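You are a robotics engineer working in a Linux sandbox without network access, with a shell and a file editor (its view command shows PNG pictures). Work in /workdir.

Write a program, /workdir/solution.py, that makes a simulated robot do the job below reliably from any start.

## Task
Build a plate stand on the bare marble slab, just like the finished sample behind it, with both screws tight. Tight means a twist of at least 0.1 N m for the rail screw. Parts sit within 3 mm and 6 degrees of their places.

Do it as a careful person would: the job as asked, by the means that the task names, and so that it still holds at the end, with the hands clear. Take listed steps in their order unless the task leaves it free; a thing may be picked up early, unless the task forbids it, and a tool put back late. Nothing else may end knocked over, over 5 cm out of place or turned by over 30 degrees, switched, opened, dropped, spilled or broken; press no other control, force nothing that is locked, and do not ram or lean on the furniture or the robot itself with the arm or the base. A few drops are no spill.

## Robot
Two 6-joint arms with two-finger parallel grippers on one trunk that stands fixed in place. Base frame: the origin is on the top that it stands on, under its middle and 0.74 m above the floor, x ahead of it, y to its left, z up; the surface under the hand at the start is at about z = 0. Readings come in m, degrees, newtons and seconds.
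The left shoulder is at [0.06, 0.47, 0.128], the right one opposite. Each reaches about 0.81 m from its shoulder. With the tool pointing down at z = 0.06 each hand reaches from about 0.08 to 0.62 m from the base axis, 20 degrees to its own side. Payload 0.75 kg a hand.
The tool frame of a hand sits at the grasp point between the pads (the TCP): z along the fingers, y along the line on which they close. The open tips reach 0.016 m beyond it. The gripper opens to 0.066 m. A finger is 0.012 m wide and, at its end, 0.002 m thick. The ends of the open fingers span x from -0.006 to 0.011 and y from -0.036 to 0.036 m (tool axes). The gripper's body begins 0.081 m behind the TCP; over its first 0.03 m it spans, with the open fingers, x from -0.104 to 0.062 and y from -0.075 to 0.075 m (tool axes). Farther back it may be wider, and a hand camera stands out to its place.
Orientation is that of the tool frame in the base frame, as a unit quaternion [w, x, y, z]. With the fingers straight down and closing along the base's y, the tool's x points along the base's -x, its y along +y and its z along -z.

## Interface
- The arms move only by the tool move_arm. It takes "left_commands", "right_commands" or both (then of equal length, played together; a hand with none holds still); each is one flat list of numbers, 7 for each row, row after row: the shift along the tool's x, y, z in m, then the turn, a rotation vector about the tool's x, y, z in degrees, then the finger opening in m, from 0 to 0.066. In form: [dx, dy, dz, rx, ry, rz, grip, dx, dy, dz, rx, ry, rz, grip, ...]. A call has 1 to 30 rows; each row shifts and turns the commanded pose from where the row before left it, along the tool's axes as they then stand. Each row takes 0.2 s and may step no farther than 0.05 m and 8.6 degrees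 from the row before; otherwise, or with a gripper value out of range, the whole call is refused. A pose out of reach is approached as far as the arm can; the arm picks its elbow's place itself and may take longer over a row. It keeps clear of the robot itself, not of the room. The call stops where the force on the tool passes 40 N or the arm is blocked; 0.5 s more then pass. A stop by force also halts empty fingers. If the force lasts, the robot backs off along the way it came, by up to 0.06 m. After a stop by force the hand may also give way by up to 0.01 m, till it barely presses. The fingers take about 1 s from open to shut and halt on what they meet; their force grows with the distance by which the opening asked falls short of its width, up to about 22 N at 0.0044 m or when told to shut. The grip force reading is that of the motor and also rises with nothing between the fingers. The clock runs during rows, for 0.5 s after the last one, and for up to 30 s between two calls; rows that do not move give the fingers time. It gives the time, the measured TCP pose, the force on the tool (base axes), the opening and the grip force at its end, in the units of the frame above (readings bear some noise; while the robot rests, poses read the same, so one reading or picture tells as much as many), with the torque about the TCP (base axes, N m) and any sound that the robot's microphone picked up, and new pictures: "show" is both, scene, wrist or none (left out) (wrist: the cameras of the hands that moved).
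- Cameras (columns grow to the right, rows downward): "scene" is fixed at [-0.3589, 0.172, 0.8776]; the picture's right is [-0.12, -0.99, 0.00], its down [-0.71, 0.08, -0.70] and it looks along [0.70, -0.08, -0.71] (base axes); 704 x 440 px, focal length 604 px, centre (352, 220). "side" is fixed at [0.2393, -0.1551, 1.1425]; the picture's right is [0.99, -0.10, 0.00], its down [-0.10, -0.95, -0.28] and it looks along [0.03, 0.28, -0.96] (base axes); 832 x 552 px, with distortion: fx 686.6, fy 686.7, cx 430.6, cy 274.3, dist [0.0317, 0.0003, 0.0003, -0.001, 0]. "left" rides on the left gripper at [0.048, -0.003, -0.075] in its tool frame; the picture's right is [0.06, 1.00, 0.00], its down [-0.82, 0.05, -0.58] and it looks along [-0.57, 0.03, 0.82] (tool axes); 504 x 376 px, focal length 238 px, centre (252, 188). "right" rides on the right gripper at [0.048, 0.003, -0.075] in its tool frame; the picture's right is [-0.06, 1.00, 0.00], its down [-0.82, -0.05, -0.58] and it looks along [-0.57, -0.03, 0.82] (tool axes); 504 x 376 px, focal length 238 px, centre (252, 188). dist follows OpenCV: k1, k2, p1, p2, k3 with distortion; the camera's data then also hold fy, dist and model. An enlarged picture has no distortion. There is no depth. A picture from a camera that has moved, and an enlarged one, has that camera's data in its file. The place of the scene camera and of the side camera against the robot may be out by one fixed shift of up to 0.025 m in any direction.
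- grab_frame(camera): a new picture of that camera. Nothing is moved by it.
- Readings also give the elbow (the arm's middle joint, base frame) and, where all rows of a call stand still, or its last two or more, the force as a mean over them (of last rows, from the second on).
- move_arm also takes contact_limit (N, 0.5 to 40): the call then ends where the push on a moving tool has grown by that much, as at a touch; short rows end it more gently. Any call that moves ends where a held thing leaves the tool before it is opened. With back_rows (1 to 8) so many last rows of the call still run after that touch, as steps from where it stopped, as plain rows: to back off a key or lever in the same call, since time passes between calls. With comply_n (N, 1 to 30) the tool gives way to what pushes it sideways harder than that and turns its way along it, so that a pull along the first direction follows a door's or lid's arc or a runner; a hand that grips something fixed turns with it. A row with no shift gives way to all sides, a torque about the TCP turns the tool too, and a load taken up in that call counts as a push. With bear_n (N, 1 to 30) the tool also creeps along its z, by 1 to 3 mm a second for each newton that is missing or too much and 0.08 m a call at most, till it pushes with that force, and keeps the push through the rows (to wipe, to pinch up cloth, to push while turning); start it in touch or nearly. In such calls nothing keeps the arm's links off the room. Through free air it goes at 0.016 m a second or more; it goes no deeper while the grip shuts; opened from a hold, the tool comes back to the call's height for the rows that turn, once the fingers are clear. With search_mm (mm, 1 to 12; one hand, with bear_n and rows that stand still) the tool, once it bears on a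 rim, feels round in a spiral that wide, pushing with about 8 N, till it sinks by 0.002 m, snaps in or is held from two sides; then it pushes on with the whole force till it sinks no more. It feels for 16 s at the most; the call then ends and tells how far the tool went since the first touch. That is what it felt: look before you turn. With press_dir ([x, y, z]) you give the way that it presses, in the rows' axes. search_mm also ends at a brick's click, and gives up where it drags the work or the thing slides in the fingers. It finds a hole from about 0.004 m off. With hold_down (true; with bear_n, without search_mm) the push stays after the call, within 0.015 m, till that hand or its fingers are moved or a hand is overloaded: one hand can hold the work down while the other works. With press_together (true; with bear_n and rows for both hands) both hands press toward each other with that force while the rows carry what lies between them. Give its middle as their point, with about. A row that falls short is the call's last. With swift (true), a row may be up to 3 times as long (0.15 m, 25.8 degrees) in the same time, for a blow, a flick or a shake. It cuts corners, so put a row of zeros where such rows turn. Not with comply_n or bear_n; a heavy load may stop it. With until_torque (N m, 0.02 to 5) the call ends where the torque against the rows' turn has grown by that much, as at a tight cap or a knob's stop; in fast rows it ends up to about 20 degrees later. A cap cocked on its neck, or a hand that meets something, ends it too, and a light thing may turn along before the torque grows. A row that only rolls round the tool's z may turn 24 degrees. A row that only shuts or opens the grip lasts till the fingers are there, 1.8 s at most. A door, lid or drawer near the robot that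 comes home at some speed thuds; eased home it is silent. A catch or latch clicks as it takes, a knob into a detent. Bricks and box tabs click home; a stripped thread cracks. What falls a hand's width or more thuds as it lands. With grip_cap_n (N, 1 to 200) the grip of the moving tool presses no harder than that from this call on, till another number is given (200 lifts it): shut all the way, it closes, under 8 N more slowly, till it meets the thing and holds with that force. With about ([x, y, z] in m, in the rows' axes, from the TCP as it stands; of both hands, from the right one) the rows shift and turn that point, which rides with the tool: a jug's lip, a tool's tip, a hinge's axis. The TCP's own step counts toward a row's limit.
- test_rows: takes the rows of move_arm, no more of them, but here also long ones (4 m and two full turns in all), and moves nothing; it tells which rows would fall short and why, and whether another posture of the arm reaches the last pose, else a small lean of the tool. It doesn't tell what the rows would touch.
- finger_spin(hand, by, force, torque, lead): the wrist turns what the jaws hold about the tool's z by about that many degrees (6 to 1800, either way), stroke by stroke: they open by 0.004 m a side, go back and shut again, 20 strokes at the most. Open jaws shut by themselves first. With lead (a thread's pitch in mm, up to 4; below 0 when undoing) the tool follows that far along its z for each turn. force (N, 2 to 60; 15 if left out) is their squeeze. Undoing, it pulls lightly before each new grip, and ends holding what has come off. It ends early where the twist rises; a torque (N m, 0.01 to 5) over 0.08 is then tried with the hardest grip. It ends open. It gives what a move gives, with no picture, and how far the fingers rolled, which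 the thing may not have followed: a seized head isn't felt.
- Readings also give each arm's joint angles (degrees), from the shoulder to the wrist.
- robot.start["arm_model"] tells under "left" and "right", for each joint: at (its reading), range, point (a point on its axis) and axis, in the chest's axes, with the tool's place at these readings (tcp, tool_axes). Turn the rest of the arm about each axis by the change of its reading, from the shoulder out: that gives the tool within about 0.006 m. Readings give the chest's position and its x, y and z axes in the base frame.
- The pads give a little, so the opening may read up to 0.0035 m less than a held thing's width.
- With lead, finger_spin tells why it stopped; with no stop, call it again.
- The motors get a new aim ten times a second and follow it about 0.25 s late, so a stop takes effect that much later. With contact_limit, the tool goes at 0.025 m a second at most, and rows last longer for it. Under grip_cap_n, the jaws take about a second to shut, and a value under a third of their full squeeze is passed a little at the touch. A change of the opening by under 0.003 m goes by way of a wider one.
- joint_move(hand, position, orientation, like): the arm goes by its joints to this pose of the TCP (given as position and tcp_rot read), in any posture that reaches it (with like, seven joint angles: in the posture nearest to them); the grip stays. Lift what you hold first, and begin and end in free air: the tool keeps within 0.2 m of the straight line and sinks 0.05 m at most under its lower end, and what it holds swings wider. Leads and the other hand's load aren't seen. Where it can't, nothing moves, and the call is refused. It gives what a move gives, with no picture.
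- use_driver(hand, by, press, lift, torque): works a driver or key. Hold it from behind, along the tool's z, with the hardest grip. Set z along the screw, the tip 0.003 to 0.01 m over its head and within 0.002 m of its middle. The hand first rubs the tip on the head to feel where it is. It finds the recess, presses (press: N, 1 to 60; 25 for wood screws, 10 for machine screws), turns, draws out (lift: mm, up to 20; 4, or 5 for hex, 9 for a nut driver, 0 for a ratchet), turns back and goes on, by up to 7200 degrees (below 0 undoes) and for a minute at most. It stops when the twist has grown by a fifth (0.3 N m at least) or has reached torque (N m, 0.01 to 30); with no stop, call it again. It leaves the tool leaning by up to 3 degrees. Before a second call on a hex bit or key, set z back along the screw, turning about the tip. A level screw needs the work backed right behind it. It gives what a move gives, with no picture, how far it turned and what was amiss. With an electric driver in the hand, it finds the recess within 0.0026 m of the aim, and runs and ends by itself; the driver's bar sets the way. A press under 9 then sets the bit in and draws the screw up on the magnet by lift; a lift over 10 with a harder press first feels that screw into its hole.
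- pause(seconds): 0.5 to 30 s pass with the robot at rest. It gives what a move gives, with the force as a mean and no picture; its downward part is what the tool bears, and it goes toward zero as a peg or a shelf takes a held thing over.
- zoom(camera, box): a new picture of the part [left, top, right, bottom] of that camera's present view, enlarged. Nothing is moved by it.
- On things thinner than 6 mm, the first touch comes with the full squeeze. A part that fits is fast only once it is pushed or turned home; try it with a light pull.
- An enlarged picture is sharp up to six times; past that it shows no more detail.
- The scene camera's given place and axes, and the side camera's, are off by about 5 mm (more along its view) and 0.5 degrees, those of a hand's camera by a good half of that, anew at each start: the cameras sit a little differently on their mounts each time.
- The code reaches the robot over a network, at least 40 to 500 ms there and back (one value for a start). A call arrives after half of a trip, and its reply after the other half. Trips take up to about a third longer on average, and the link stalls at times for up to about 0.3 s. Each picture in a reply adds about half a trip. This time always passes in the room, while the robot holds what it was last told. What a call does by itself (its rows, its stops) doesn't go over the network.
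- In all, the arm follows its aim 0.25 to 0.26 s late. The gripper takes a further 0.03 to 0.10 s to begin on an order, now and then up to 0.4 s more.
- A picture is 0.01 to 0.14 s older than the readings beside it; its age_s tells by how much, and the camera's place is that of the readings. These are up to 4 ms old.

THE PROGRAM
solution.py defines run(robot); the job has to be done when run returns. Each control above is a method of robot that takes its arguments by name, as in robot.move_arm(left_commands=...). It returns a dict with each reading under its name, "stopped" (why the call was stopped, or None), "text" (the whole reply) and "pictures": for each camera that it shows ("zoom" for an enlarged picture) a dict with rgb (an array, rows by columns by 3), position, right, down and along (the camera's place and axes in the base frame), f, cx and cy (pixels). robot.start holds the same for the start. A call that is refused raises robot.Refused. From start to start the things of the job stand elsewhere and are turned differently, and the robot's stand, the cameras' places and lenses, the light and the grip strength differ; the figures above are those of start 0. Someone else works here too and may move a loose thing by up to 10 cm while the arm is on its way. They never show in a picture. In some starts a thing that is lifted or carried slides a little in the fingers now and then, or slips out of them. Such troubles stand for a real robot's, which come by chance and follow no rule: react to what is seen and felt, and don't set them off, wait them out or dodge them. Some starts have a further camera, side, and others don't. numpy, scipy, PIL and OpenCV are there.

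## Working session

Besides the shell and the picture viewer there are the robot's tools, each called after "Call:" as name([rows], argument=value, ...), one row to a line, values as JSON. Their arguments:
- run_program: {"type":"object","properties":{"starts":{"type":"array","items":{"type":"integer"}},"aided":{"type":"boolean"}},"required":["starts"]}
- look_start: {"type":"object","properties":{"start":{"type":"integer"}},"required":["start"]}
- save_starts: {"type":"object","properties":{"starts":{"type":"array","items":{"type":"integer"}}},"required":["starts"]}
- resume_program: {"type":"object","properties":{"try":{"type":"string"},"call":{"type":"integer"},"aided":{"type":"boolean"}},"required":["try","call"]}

Start 0 reads:
clock: 0.0
left_position: [0.3251, 0.3895, 0.2468]
left_tcp_rot: [-0.006, 0.0, 1.0, 0.002]
left_ft_force: [0.5, 0.4, 0.4]
left_wrist_torque: [-0.04, -0.02, 0.03]
left_opening: 0.0659
left_gripper_force: 0.0
left_joint angles: [16.9, -15.0, 0.0, 102.5, 0.0, 93.2, 16.8]
left_elbow: [0.0411, 0.476, 0.4331]
right_position: [0.3953, -0.4703, 0.2031]
right_tcp_rot: [-0.008, 0.001, 1.0, -0.002]
right_ft_force: [-0.9, -1.6, 1.0]
right_wrist_torque: [-0.01, -0.04, 0.05]
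right_opening: 0.0659
right_gripper_force: 0.1
right_joint angles: [0.0, -3.8, 0.0, 99.2, -0.1, 85.5, 0.1]
right_elbow: [0.1, -0.4699, 0.4311]
chest position: [0.0001, 0.0001, 0.1279]
chest axes: [[1.0, 0.0, 0.0], [0.0, 1.0, 0.0], [0.0, 0.0, 1.0]]
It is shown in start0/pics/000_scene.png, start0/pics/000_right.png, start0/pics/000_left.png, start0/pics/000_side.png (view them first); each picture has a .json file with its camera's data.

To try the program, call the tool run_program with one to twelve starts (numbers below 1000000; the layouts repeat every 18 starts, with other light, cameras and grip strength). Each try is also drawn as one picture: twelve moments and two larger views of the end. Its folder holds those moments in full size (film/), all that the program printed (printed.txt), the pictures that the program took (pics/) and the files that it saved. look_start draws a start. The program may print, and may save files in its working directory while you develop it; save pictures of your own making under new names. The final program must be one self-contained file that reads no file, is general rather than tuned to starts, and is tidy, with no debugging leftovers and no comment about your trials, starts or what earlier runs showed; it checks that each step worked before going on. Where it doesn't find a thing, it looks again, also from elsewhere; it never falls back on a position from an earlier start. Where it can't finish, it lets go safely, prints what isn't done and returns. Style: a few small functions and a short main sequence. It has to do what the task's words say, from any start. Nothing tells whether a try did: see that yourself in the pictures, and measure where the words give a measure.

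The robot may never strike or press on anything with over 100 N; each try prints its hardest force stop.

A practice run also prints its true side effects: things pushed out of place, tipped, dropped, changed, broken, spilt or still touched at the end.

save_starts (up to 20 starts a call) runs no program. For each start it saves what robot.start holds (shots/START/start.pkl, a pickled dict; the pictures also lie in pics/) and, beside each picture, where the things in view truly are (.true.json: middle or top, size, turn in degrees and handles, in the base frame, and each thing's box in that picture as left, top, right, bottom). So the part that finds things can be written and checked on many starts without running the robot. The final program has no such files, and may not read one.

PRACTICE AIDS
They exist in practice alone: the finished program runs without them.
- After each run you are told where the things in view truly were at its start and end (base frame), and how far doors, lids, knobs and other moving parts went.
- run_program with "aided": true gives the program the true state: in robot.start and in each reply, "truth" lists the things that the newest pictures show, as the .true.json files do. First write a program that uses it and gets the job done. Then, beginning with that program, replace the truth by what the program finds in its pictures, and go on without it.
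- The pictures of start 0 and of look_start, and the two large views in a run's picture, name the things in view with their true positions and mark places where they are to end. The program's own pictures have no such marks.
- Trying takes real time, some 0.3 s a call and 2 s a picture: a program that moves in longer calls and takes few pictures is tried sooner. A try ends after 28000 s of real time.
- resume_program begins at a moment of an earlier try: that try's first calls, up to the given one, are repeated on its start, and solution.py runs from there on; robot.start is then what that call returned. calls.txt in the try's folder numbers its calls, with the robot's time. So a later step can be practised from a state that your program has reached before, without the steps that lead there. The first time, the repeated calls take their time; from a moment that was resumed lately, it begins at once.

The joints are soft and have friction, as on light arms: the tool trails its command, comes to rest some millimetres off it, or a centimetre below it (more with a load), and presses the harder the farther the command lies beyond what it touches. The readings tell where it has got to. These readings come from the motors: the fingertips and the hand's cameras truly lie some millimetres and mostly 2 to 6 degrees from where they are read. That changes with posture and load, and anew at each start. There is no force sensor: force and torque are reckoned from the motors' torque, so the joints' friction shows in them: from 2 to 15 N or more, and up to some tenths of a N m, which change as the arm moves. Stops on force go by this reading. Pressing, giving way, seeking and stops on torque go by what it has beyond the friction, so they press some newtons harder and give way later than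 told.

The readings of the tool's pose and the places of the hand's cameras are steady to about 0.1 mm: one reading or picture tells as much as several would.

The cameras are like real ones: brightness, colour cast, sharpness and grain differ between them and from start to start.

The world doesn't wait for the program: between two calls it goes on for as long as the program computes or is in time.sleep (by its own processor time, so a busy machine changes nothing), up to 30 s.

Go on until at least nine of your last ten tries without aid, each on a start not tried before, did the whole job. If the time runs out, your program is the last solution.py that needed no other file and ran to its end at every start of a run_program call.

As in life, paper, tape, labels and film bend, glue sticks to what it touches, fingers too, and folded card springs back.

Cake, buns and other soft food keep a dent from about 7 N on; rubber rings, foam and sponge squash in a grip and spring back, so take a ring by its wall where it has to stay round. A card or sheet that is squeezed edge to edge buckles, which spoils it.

```bash
cd /workdir; ls -laR . | head -60; for f in start0/pics/*.json; do echo $f; cat $f; echo; done; nproc; free -g; python3 -c "import numpy, scipy, cv2, PIL; print(numpy.__version__, scipy.__version__, cv2.__version__, PIL.__version__)"
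```

```text
.:
total 16
drwxr-xr-x  4 agent agent 4096 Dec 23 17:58 .
drwxr-xr-x 22 root  root  4096 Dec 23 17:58 ..
drwxr-xr-x  2 agent agent 4096 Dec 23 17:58 pics
drwxr-xr-x  3 agent agent 4096 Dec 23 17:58 start0

./pics:
total 8
drwxr-xr-x 2 agent agent 4096 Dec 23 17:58 .
drwxr-xr-x 4 agent agent 4096 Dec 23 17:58 ..

./start0:
total 12
drwxr-xr-x 3 agent agent 4096 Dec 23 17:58 .
drwxr-xr-x 4 agent agent 4096 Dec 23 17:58 ..
drwxr-xr-x 2 agent agent 4096 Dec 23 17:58 pics

./start0/pics:
total 1616
drwxr-xr-x 2 agent agent   4096 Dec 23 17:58 .
drwxr-xr-x 3 agent agent   4096 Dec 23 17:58 ..
-rw-r--r-- 1 agent agent    197 Jan  1  1970 000_left.json
-rw-r--r-- 1 agent agent 255830 Jan  1  1970 000_left.png
-rw-r--r-- 1 agent agent    201 Jan  1  1970 000_right.json
-rw-r--r-- 1 agent agent 248850 Jan  1  1970 000_right.png
-rw-r--r-- 1 agent agent    196 Jan  1  1970 000_scene.json
-rw-r--r-- 1 agent agent 519470 Jan  1  1970 000_scene.png
-rw-r--r-- 1 agent agent    275 Jan  1  1970 000_side.json
-rw-r--r-- 1 agent agent 601398 Jan  1  1970 000_side.png
start0/pics/000_left.json
{"position": [0.2789, 0.3876, 0.3232], "right": [-0.0588, 0.9983, 0.0033], "down": [0.8233, 0.0466, 0.5655], "along": [0.5645, 0.036, -0.8246], "f": 238.4, "cx": 252.0, "cy": 188.0, "age_s": 0.042}
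start0/pics/000_right.json
{"position": [0.3483, -0.4658, 0.2798], "right": [0.0614, 0.9981, -0.0034], "down": [0.8252, -0.0488, 0.5627], "along": [0.5615, -0.0375, -0.8267], "f": 238.4, "cx": 252.0, "cy": 188.0, "age_s": 0.031}
start0/pics/000_scene.json
{"position": [-0.3589, 0.172, 0.8776], "right": [-0.115, -0.9934, 0.0], "down": [-0.7069, 0.0818, -0.7026], "along": [0.698, -0.0808, -0.7116], "f": 604.4, "cx": 352.0, "cy": 220.0, "age_s": 0.02}
start0/pics/000_side.json
{"position": [0.2393, -0.1551, 1.1425], "right": [0.9946, -0.1036, 0.0], "down": [-0.0993, -0.9537, -0.2839], "along": [0.0294, 0.2823, -0.9589], "f": 686.6, "cx": 430.6, "cy": 274.3, "fy": 686.7, "dist": [0.0317, 0.0003, 0.0003, -0.001, 0], "model": "radial", "age_s": 0.05}
2
               total        used        free      shared  buff/cache   available
Mem:               3           0           3           0           0           3
Swap:              0           0           0
2.3.5 1.16.1 4.12.0 12.3.0
```

View /workdir/start0/pics/000_scene.png

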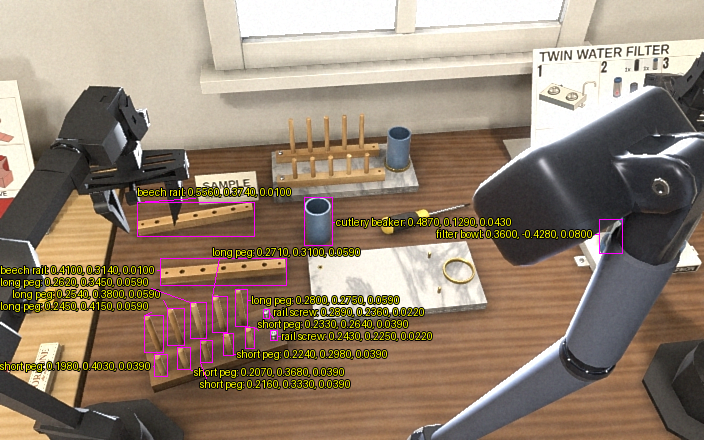

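View /workdir/start0/pics/000_side.png

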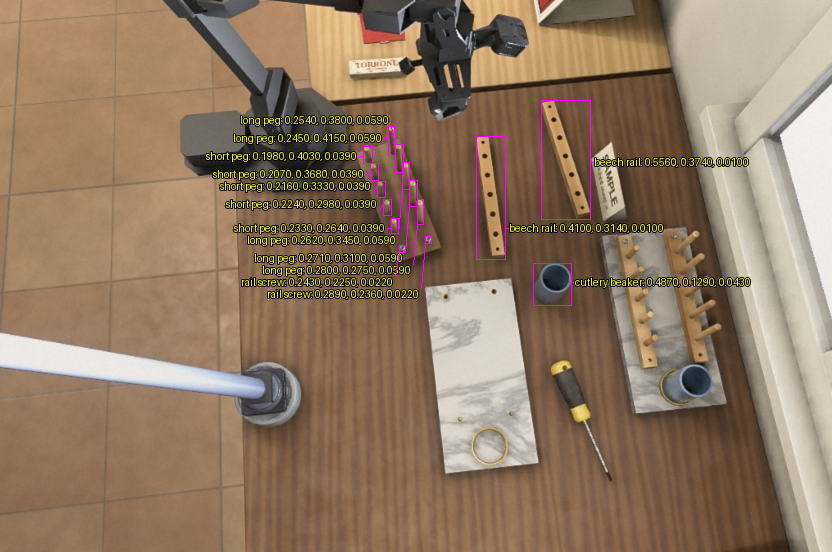

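View /workdir/start0/pics/000_left.png

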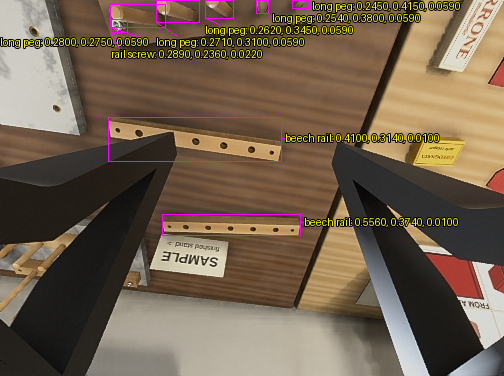

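View /workdir/start0/pics/000_right.png

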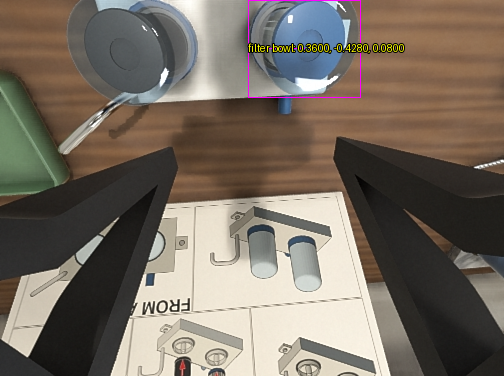

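Call:
save_starts(starts=[0,1,2,3,4,5,6,7,8,9,10,11,12,13,14,15,16,17])

```text
shots/0: start.pkl, pics/000_scene.true.json, pics/000_right.true.json, pics/000_left.true.json, pics/000_side.true.json
shots/1: start.pkl, pics/000_scene.true.json, pics/000_right.true.json, pics/000_left.true.json, pics/000_side.true.json
shots/2: start.pkl, pics/000_scene.true.json, pics/000_right.true.json, pics/000_left.true.json, pics/000_side.true.json
shots/3: start.pkl, pics/000_scene.true.json, pics/000_right.true.json, pics/000_left.true.json, pics/000_side.true.json
shots/4: start.pkl, pics/000_scene.true.json, pics/000_right.true.json, pics/000_left.true.json, pics/000_side.true.json
shots/5: start.pkl, pics/000_scene.true.json, pics/000_right.true.json, pics/000_left.true.json, pics/000_side.true.json
shots/6: start.pkl, pics/000_scene.true.json, pics/000_right.true.json, pics/000_left.true.json, pics/000_side.true.json
shots/7: start.pkl, pics/000_scene.true.json, pics/000_right.true.json, pics/000_left.true.json, pics/000_side.true.json
shots/8: start.pkl, pics/000_scene.true.json, pics/000_right.true.json, pics/000_left.true.json, pics/000_side.true.json
shots/9: start.pkl, pics/000_scene.true.json, pics/000_right.true.json, pics/000_left.true.json, pics/000_side.true.json
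shots/10: start.pkl, pics/000_scene.true.json, pics/000_right.true.json, pics/000_left.true.json, pics/000_side.true.json
shots/11: start.pkl, pics/000_scene.true.json, pics/000_right.true.json, pics/000_left.true.json, pics/000_side.true.json
shots/12: start.pkl, pics/000_scene.true.json, pics/000_right.true.json, pics/000_left.true.json, pics/000_side.true.json
shots/13: start.pkl, pics/000_scene.true.json, pics/000_right.true.json, pics/000_left.true.json, pics/000_side.true.json
shots/14: start.pkl, pics/000_scene.true.json, pics/000_right.true.json, pics/000_left.true.json, pics/000_side.true.json
shots/15: start.pkl, pics/000_scene.true.json, pics/000_right.true.json, pics/000_left.true.json, pics/000_side.true.json
shots/16: start.pkl, pics/000_scene.true.json, pics/000_right.true.json, pics/000_left.true.json, pics/000_side.true.json
shots/17: start.pkl, pics/000_scene.true.json, pics/000_right.true.json, pics/000_left.true.json, pics/000_side.true.json
```

```bash
cd /workdir; ls -R shots/0 shots/1; cat shots/0/pics/000_scene.true.json; echo; cat shots/0/pics/000_side.true.json | head -c 3000; python3 -c "
import pickle
d=pickle.load(open('shots/0/start.pkl','rb'))
for k,v in d.items():
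    if k=='pictures':
        for c,p in v.items(): print(c,{a:(b if a!='rgb' else b.shape) for a,b in p.items()})
    else: print(k,repr(v))
"
```

```text
shots/0:
pics
start.pkl

shots/0/pics:
000_left.json
000_left.png
000_left.true.json
000_right.json
000_right.png
000_right.true.json
000_scene.json
000_scene.png
000_scene.true.json
000_side.json
000_side.png
000_side.true.json

shots/1:
pics
start.pkl

shots/1/pics:
000_left.json
000_left.png
000_left.true.json
000_right.json
000_right.png
000_right.true.json
000_scene.json
000_scene.png
000_scene.true.json
000_side.json
000_side.png
000_side.true.json
{"time_s": 0.0, "things": [{"name": "beech rail", "centre": [0.41, 0.314, 0.01], "size": [0.23, 0.022, 0.02], "yaw": 90.0, "tilt": 0, "foot_top_z": [0.0, 0.02], "box": [160, 258, 286, 285]}, {"name": "short peg", "centre": [0.198, 0.403, 0.039], "size": [0.01, 0.01, 0.065], "yaw": 104.0, "tilt": 0, "foot_top_z": [0.006, 0.071], "box": [154, 354, 167, 376]}, {"name": "short peg", "centre": [0.207, 0.368, 0.039], "size": [0.01, 0.01, 0.065], "yaw": 104.0, "tilt": 0, "foot_top_z": [0.006, 0.071], "box": [177, 347, 190, 369]}, {"name": "short peg", "centre": [0.216, 0.333, 0.039], "size": [0.01, 0.01, 0.065], "yaw": 104.0, "tilt": 0, "foot_top_z": [0.006, 0.071], "box": [200, 340, 212, 362]}, {"name": "short peg", "centre": [0.224, 0.298, 0.039], "size": [0.01, 0.01, 0.065], "yaw": 104.0, "tilt": 0, "foot_top_z": [0.006, 0.071], "box": [223, 333, 233, 355]}, {"name": "short peg", "centre": [0.233, 0.264, 0.039], "size": [0.01, 0.01, 0.065], "yaw": 104.0, "tilt": 0, "foot_top_z": [0.006, 0.071], "box": [245, 327, 254, 348]}, {"name": "beech rail", "centre": [0.556, 0.374, 0.01], "size": [0.23, 0.022, 0.02], "yaw": -83.0, "tilt": 0, "foot_top_z": [0.0, 0.02], "box": [137,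 202, 254, 236]}, {"name": "long peg", "centre": [0.245, 0.415, 0.059], "size": [0.01, 0.01, 0.105], "yaw": 104.0, "tilt": 0, "foot_top_z": [0.006, 0.111], "box": [144, 315, 163, 352]}, {"name": "long peg", "centre": [0.254, 0.38, 0.059], "size": [0.01, 0.01, 0.105], "yaw": 104.0, "tilt": 0, "foot_top_z": [0.006, 0.111], "box": [167, 308, 184, 345]}, {"name": "long peg", "centre": [0.262, 0.345, 0.059], "size": [0.01, 0.01, 0.105], "yaw": 104.0, "tilt": 0, "foot_top_z": [0.006, 0.111], "box": [190, 302, 206, 338]}, {"name": "long peg", "centre": [0.271, 0.31, 0.059], "size": [0.01, 0.01, 0.105], "yaw": 104.0, "tilt": 0, "foot_top_z": [0.006, 0.111], "box": [212, 296, 227, 332]}, {"name": "long peg", "centre": [0.28, 0.275, 0.059], "size": [0.01, 0.01, 0.105], "yaw": 104.0, "tilt": 0, "foot_top_z": [0.006, 0.111], "box": [235, 289, 247, 326]}, {"name": "cutlery beaker", "centre": [0.487, 0.129, 0.043], "size": [0.05, 0.05, 0.085], "yaw": -62.0, "tilt": 0, "foot_top_z": [0.0, 0.085], "box": [304, 197, 332, 245]}, {"name": "rail screw", "centre": [0.243, 0.225, 0.022], "size": [0.011, 0.011, 0.032], "yaw": 104.0, "tilt": 0, "foot_top_z": [0.006, 0.038], "box": [270, 330, 277, 340]}, {"name": "rail screw", "centre": [0.289, 0.236, 0.022], "size": [0.011, 0.011, 0.032], "yaw": 104.0, "tilt": 0, "foot_top_z": [0.006, 0.038], "box": [263, 309, 269, 318]}, {"name": "filter bowl", "centre": [0.36, -0.428, 0.08], "size": [0.059, 0.059, 0.102], "yaw": -90.0, "tilt": 0, "foot_top_z": [0.028, 0.131], "box": [599, 219, 622, 253]}]}
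{"time_s": 0.0, "things": [{"name": "beech rail", "centre": [0.41, 0.314, 0.01], "size": [0.23, 0.022, 0.02], "yaw": 90.0, "tilt": 0, "foot_top_z": [0.0, 0.02], "box": [476, 136, 505, 259]}, {"name": "short peg", "centre": [0.198, 0.403, 0.039], "size": [0.01, 0.01, 0.065], "yaw": 104.0, "tilt": 0, "foot_top_z": [0.006, 0.071], "box": [363, 146, 372, 163]}, {"name": "short peg", "centre": [0.207, 0.368, 0.039], "size": [0.01, 0.01, 0.065], "yaw": 104.0, "tilt": 0, "foot_top_z": [0.006, 0.071], "box": [370, 163, 378, 180]}, {"name": "short peg", "centre": [0.216, 0.333, 0.039], "size": [0.01, 0.01, 0.065], "yaw": 104.0, "tilt": 0, "foot_top_z": [0.006, 0.071], "box": [377, 181, 385, 197]}, {"name": "short peg", "centre": [0.224, 0.298, 0.039], "size": [0.01, 0.01, 0.065], "yaw": 104.0, "tilt": 0, "foot_top_z": [0.006, 0.071], "box": [383, 199, 391, 215]}, {"name": "short peg", "centre": [0.233, 0.264, 0.039], "size": [0.01, 0.01, 0.065], "yaw": 104.0, "tilt": 0, "foot_top_z": [0.006, 0.071], "box": [391, 218, 398, 233]}, {"name": "beech rail", "centre": [0.556, 0.374, 0.01], "size": [0.23, 0.022, 0.02], "yaw": -83.0, "tilt": 0, "foot_top_z": [0.0, 0.02], "box": [541, 100, 590, 219]}, {"name": "long peg", "centre": [0.245, 0.415, 0.059], "size": [0.01, 0.01, 0.105], "yaw": 104.0, "tilt": 0, "foot_top_z": [0.006, 0.111], "box": [388, 126, 395, 155]}, {"name": "long peg", "centre": [0.254, 0.38, 0.059], "size": [0.01, 0.01, 0.105], "yaw": 104.0, "tilt": 0, "foot_top_z": [0.006, 0.111], "box": [395, 144, 403, 172]}, {"name": "long peg", "centre": [0.262, 0.345, 0.059], "size": [0.01, 0.01, 0.105], "yaw": 104.0, "tilt": 0, "foot_top_z": [0.006, 0.111], "box": [402, 162, 409, 189]}, {"name": "long peg", "centre": [0.271, 0.31, 0.059], "size": [0.01, 0.01, 0.105], "yaw": 104.0,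 "tilt": 0, "foot_top_z": [0.006, 0.111], "box": [409, 180, 417, 206]}, {"name": "long peg", "centre": [0.28, 0.275, 0.059], "size": [0.01, 0.01, 0.105], "yaw": 104.0, "tilt": 0, "foot_top_z": [0.006, 0.111], "box": [417, 199, 423, 224]}, {"name": "cutlery beaker", "centre": [0.487, 0.129, 0.043], "size": [0.05, 0.05, 0.085], "yaw": -62.0, "tilt": 0, "foot_top_z": [0.0, 0.085], "box": [533, 263, 571, 305]}, {"name": "rail screw", "centre": [0.243, 0.225, 0.022], "size": [0.011, 0.011, 0.032], "yaw": 104.0, "tilt": 0, "foot_top_z": [0.006, 0.038], "box": [399, 245, 405, 252]}, {"name": "rail screw", "centre": [0.289, 0.236, 0.022], "size": [0.011, 0.011, 0.032], "yaw": 104.0, "tilt": 0, "foot_top_z": [0.006, 0.038], "box": [425, 236, 431, 243]}, {"name": "filter bowl", "centre": [0.36, -0.428, 0.08], "size": [0.059, 0.059, 0.102], "yaw": -90.0, "tilt": 0, "foot_top_z": [0.028, 0.131]}]}stopped None
text 'clock: 0.0\nleft_position: [0.3251, 0.3895, 0.2468]\nleft_tcp_rot: [-0.006, 0.0, 1.0, 0.002]\nleft_ft_force: [0.5, 0.4, 0.4]\nleft_wrist_torque: [-0.04, -0.02, 0.03]\nleft_opening: 0.0659\nleft_gripper_force: 0.0\nleft_joint angles: [16.9, -15.0, 0.0, 102.5, 0.0, 93.2, 16.8]\nleft_elbow: [0.0411, 0.476, 0.4331]\nright_position: [0.3953, -0.4703, 0.2031]\nright_tcp_rot: [-0.008, 0.001, 1.0, -0.002]\nright_ft_force: [-0.9, -1.6, 1.0]\nright_wrist_torque: [-0.01, -0.04, 0.05]\nright_opening: 0.0659\nright_gripper_force: 0.1\nright_joint angles: [0.0, -3.8, 0.0, 99.2, -0.1, 85.5, 0.1]\nright_elbow: [0.1, -0.4699, 0.4311]\nchest position: [0.0001, 0.0001, 0.1279]\nchest axes: [[1.0, 0.0, 0.0], [0.0, 1.0, 0.0], [0.0, 0.0, 1.0]]'
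clock 0.0
left_position [0.3251, 0.3895, 0.2468]
left_tcp_rot [-0.006, 0.0, 1.0, 0.002]
left_ft_force [0.5, 0.4, 0.4]
left_wrist_torque [-0.04, -0.02, 0.03]
left_opening 0.0659
left_gripper_force 0.0
left_joint angles [16.9, -15.0, 0.0, 102.5, 0.0, 93.2, 16.8]
left_elbow [0.0411, 0.476, 0.4331]
right_position [0.3953, -0.4703, 0.2031]
right_tcp_rot [-0.008, 0.001, 1.0, -0.002]
right_ft_force [-0.9, -1.6, 1.0]
right_wrist_torque [-0.01, -0.04, 0.05]
right_opening 0.0659
right_gripper_force 0.1
right_joint angles [0.0, -3.8, 0.0, 99.2, -0.1, 85.5, 0.1]
right_elbow [0.1, -0.4699, 0.4311]
chest position [0.0001, 0.0001, 0.1279]
chest axes [[1.0, 0.0, 0.0], [0.0, 1.0, 0.0], [0.0, 0.0, 1.0]]
scene {'position': array([-0.3589,  0.172 ,  0.8776]), 'right': array([-0.115 , -0.9934,  0.    ]), 'down': array([-0.7069,  0.0818, -0.7026]), 'along': array([ 0.698 , -0.0808, -0.7116]), 'f': 604.4, 'cx': 352.0, 'cy': 220.0, 'age_s': 0.02, 'rgb': (440, 704, 3)}
right {'position': array([ 0.3483, -0.4658,  0.2798]), 'right': array([ 0.0614,  0.9981, -0.0034]), 'down': array([ 0.8252, -0.0488,  0.5627]), 'along': array([ 0.5615, -0.0375, -0.8267]), 'f': 238.4, 'cx': 252.0, 'cy': 188.0, 'age_s': 0.031, 'rgb': (376, 504, 3)}
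left {'position': array([0.2789, 0.3876, 0.3232]), 'right': array([-0.0588,  0.9983,  0.0033]), 'down': array([0.8233, 0.0466, 0.5655]), 'along': array([ 0.5645,  0.036 , -0.8246]), 'f': 238.4, 'cx': 252.0, 'cy': 188.0, 'age_s': 0.042, 'rgb': (376, 504, 3)}
side {'position': array([ 0.2393, -0.1551,  1.1425]), 'right': array([ 0.9946, -0.1036,  0.    ]), 'down': array([-0.0993, -0.9537, -0.2839]), 'along': array([ 0.0294,  0.2823, -0.9589]), 'f': 686.6, 'cx': 430.6, 'cy': 274.3, 'fy': 686.7, 'dist': array([ 0.0317,  0.0003,  0.0003, -0.001 ,  0.    ]), 'model': 'radial', 'age_s': 0.05, 'rgb': (552, 832, 3)}
arm_model {'left': {'at': [16.86, -14.99, 0.0, 102.48, 0.04, 93.24, 16.77], 'range': [[-175.0, 175.0], [-104.0, 70.0], [0.0, 0.0], [2.0, 178.0], [-175.0, 175.0], [-105.0, 126.0], [-175.0, 175.0]], 'point': [[0.06, 0.47, -0.048], [0.06, 0.47, 0.0], [0.06, 0.47, 0.0], [0.0408, 0.4758, 0.3052], [0.232, 0.4179, 0.314], [0.3276, 0.3889, 0.3184], [0.3263, 0.3892, 0.2136]], 'axis': [[0.0, 0.0, -1.0], [0.29, 0.957, 0.0], [0.0, 0.0, 0.0], [0.29, 0.957, 0.0], [-0.9561, 0.2897, -0.0438], [0.29, 0.957, -0.0007], [0.0124, -0.003, 0.9999]], 'slides': [False, False, False, False, False, False, False], 'tcp': [0.3252, 0.3895, 0.1186], 'tool_axes': [[-0.9999, 0.0008, 0.0116], [0.0008, 1.0, 0.003], [-0.0116, 0.003, -0.9999]]}, 'right': {'at': [0.04, -3.75, 0.0, 99.18, -0.15, 85.48, 0.1], 'range': [[-175.0, 175.0], [-104.0, 70.0], [0.0, 0.0], [2.0, 178.0], [-175.0, 175.0], [-105.0, 126.0], [-175.0, 175.0]], 'point': [[0.06, -0.47, -0.048], [0.06, -0.47, 0.0], [0.06, -0.47, 0.0], [0.0998, -0.47, 0.3033], [0.2989, -0.4698, 0.2844], [0.3984, -0.4698, 0.275], [0.3968, -0.47, 0.1702]], 'axis': [[0.0, 0.0, 1.0], [-0.0007, 1.0, 0.0], [0.0, 0.0, 0.0], [-0.0007, 1.0, 0.0], [0.9955, 0.0007, -0.0945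], [-0.001, 1.0, -0.0026], [-0.0156, -0.0026, -0.9999]], 'slides': [False, False, False, False, False, False, False], 'tcp': [0.3954, -0.4703, 0.0752], 'tool_axes': [[-0.9999, 0.0016, 0.0148], [0.0016, 1.0, -0.0026], [-0.0148, -0.0026, -0.9999]]}}
```

```bash
cd /workdir; mkdir -p tmp; cat > tmp/sheet.py <<'E'
import pickle,numpy as np,cv2
from PIL import Image
ims=[]
for s in range(18):
    d=pickle.load(open(f'shots/{s}/start.pkl','rb'))
    p=d['pictures']
    print(s,list(p),p['scene']['position'],p['scene']['f'],p['scene']['rgb'].shape,d['left_position'],d['right_position'],d['chest position'], p['left']['rgb'].shape,p['left']['f'])
    im=cv2.resize(p['scene']['rgb'],(704,440)).copy()
    cv2.putText(im,str(s),(10,30),0,1,(255,0,0),2)
    ims.append(im)
for k in range(3):
    a=ims[k*6:k*6+6]
    Image.fromarray(np.vstack([np.hstack(a[i*2:i*2+2]) for i in range(3)])).save(f'tmp/sheet{k}.png')
E
python3 tmp/sheet.py
```

```text
0 ['scene', 'right', 'left', 'side'] [-0.3589  0.172   0.8776] 604.4 (440, 704, 3) [0.3251, 0.3895, 0.2468] [0.3953, -0.4703, 0.2031] [0.0001, 0.0001, 0.1279] (376, 504, 3) 238.4
1 ['scene', 'right', 'left', 'side'] [0.1188 0.7073 0.7467] 517.9 (440, 704, 3) [0.3234, 0.4783, 0.2346] [0.2887, 0.0099, 0.2114] [0.0, 0.0001, 0.128] (376, 504, 3) 238.4
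2 ['scene', 'right', 'left', 'side'] [-0.7404  0.1424  1.0209] 604.4 (440, 704, 3) [0.3307, 0.4167, 0.3055] [0.3955, -0.4695, 0.2036] [-0.0002, 0.0001, 0.1282] (376, 504, 3) 238.4
3 ['scene', 'right', 'left', 'side'] [-0.5242  0.4009  0.9929] 604.4 (440, 704, 3) [0.2896, 0.4293, 0.3083] [0.2887, 0.0102, 0.2119] [0.0, 0.0001, 0.128] (376, 504, 3) 238.4
4 ['scene', 'right', 'left', 'side'] [-0.4588  0.2283  1.0197] 604.4 (440, 704, 3) [0.3645, 0.443, 0.2961] [0.289, 0.0093, 0.2118] [-0.0001, 0.0001, 0.1278] (376, 504, 3) 238.4
5 ['scene', 'right', 'left', 'side'] [-0.3115  0.1673  0.8724] 604.4 (440, 704, 3) [0.3602, 0.4806, 0.3016] [0.3954, -0.4701, 0.2033] [0.0001, 0.0, 0.128] (376, 504, 3) 238.4
6 ['scene', 'right', 'left', 'side'] [0.5691 0.7756 0.6807] 474.7 (440, 704, 3) [0.3445, 0.4114, 0.2824] [0.3956, -0.4698, 0.2036] [0.0, 0.0001, 0.128] (376, 504, 3) 238.4
7 ['scene', 'right', 'left', 'side'] [-0.2792  0.3959  0.6099] 604.4 (440, 704, 3) [0.2943, 0.43, 0.3322] [0.2895, 0.0123, 0.1989] [0.0002, 0.0, 0.1281] (376, 504, 3) 238.4
8 ['scene', 'right', 'left', 'side'] [-0.3981  0.2242  1.2514] 604.4 (440, 704, 3) [0.3355, 0.4711, 0.2615] [0.3956, -0.4703, 0.204] [-0.0001, 0.0001, 0.1282] (376, 504, 3) 238.4
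9 ['scene', 'right', 'left', 'side'] [-0.3936  0.3278  0.9414] 604.4 (440, 704, 3) [0.2841, 0.3075, 0.3041] [0.3956, -0.4699, 0.2031] [-0.0, 0.0, 0.1281] (376, 504, 3) 238.4
10 ['scene', 'right', 'left', 'side'] [-0.5558  0.2038  0.6423] 604.4 (440, 704, 3) [0.2828, 0.3079, 0.3397] [0.3953, -0.4702, 0.2037] [-0.0001, -0.0001, 0.1279] (376, 504, 3) 238.4
11 ['scene', 'right', 'left', 'side'] [-0.2642  0.2413  0.7577] 604.4 (440, 704, 3) [0.3472, 0.4149, 0.308] [0.2886, 0.0017, 0.2115] [-0.0, 0.0, 0.1279] (376, 504, 3) 238.4
12 ['scene', 'right', 'left', 'side'] [-0.3776  0.2213  0.8082] 604.4 (440, 704, 3) [0.2733, 0.3164, 0.3415] [0.3958, -0.4692, 0.2035] [0.0002, -0.0, 0.1279] (376, 504, 3) 238.4
13 ['scene', 'right', 'left', 'side'] [-0.6441 -0.0679  0.6359] 604.4 (440, 704, 3) [0.2901, 0.3021, 0.3294] [0.3943, -0.4698, 0.2033] [0.0001, -0.0, 0.128] (376, 504, 3) 238.4
14 ['scene', 'right', 'left', 'side'] [-0.2153  0.2353  0.8279] 604.4 (440, 704, 3) [0.3643, 0.412, 0.2379] [0.2891, 0.005, 0.2126] [0.0002, -0.0002, 0.1281] (376, 504, 3) 238.4
15 ['scene', 'right', 'left', 'side'] [ 0.293  -0.581   0.9496] 604.4 (440, 704, 3) [0.2618, 0.4057, 0.3094] [0.3956, -0.4704, 0.2037] [0.0, -0.0, 0.1278] (376, 504, 3) 238.4
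16 ['scene', 'right', 'left', 'side'] [-0.3033  0.4275  0.6287] 604.4 (440, 704, 3) [0.3851, 0.4136, 0.2741] [0.2892, 0.0061, 0.2115] [0.0001, -0.0, 0.128] (376, 504, 3) 238.4
17 ['scene', 'right', 'left', 'side'] [-0.7086  0.1953  0.7425] 604.4 (440, 704, 3) [0.3187, 0.4813, 0.2379] [0.2888, 0.0056, 0.211] [-0.0, -0.0001, 0.128] (376, 504, 3) 238.4
```

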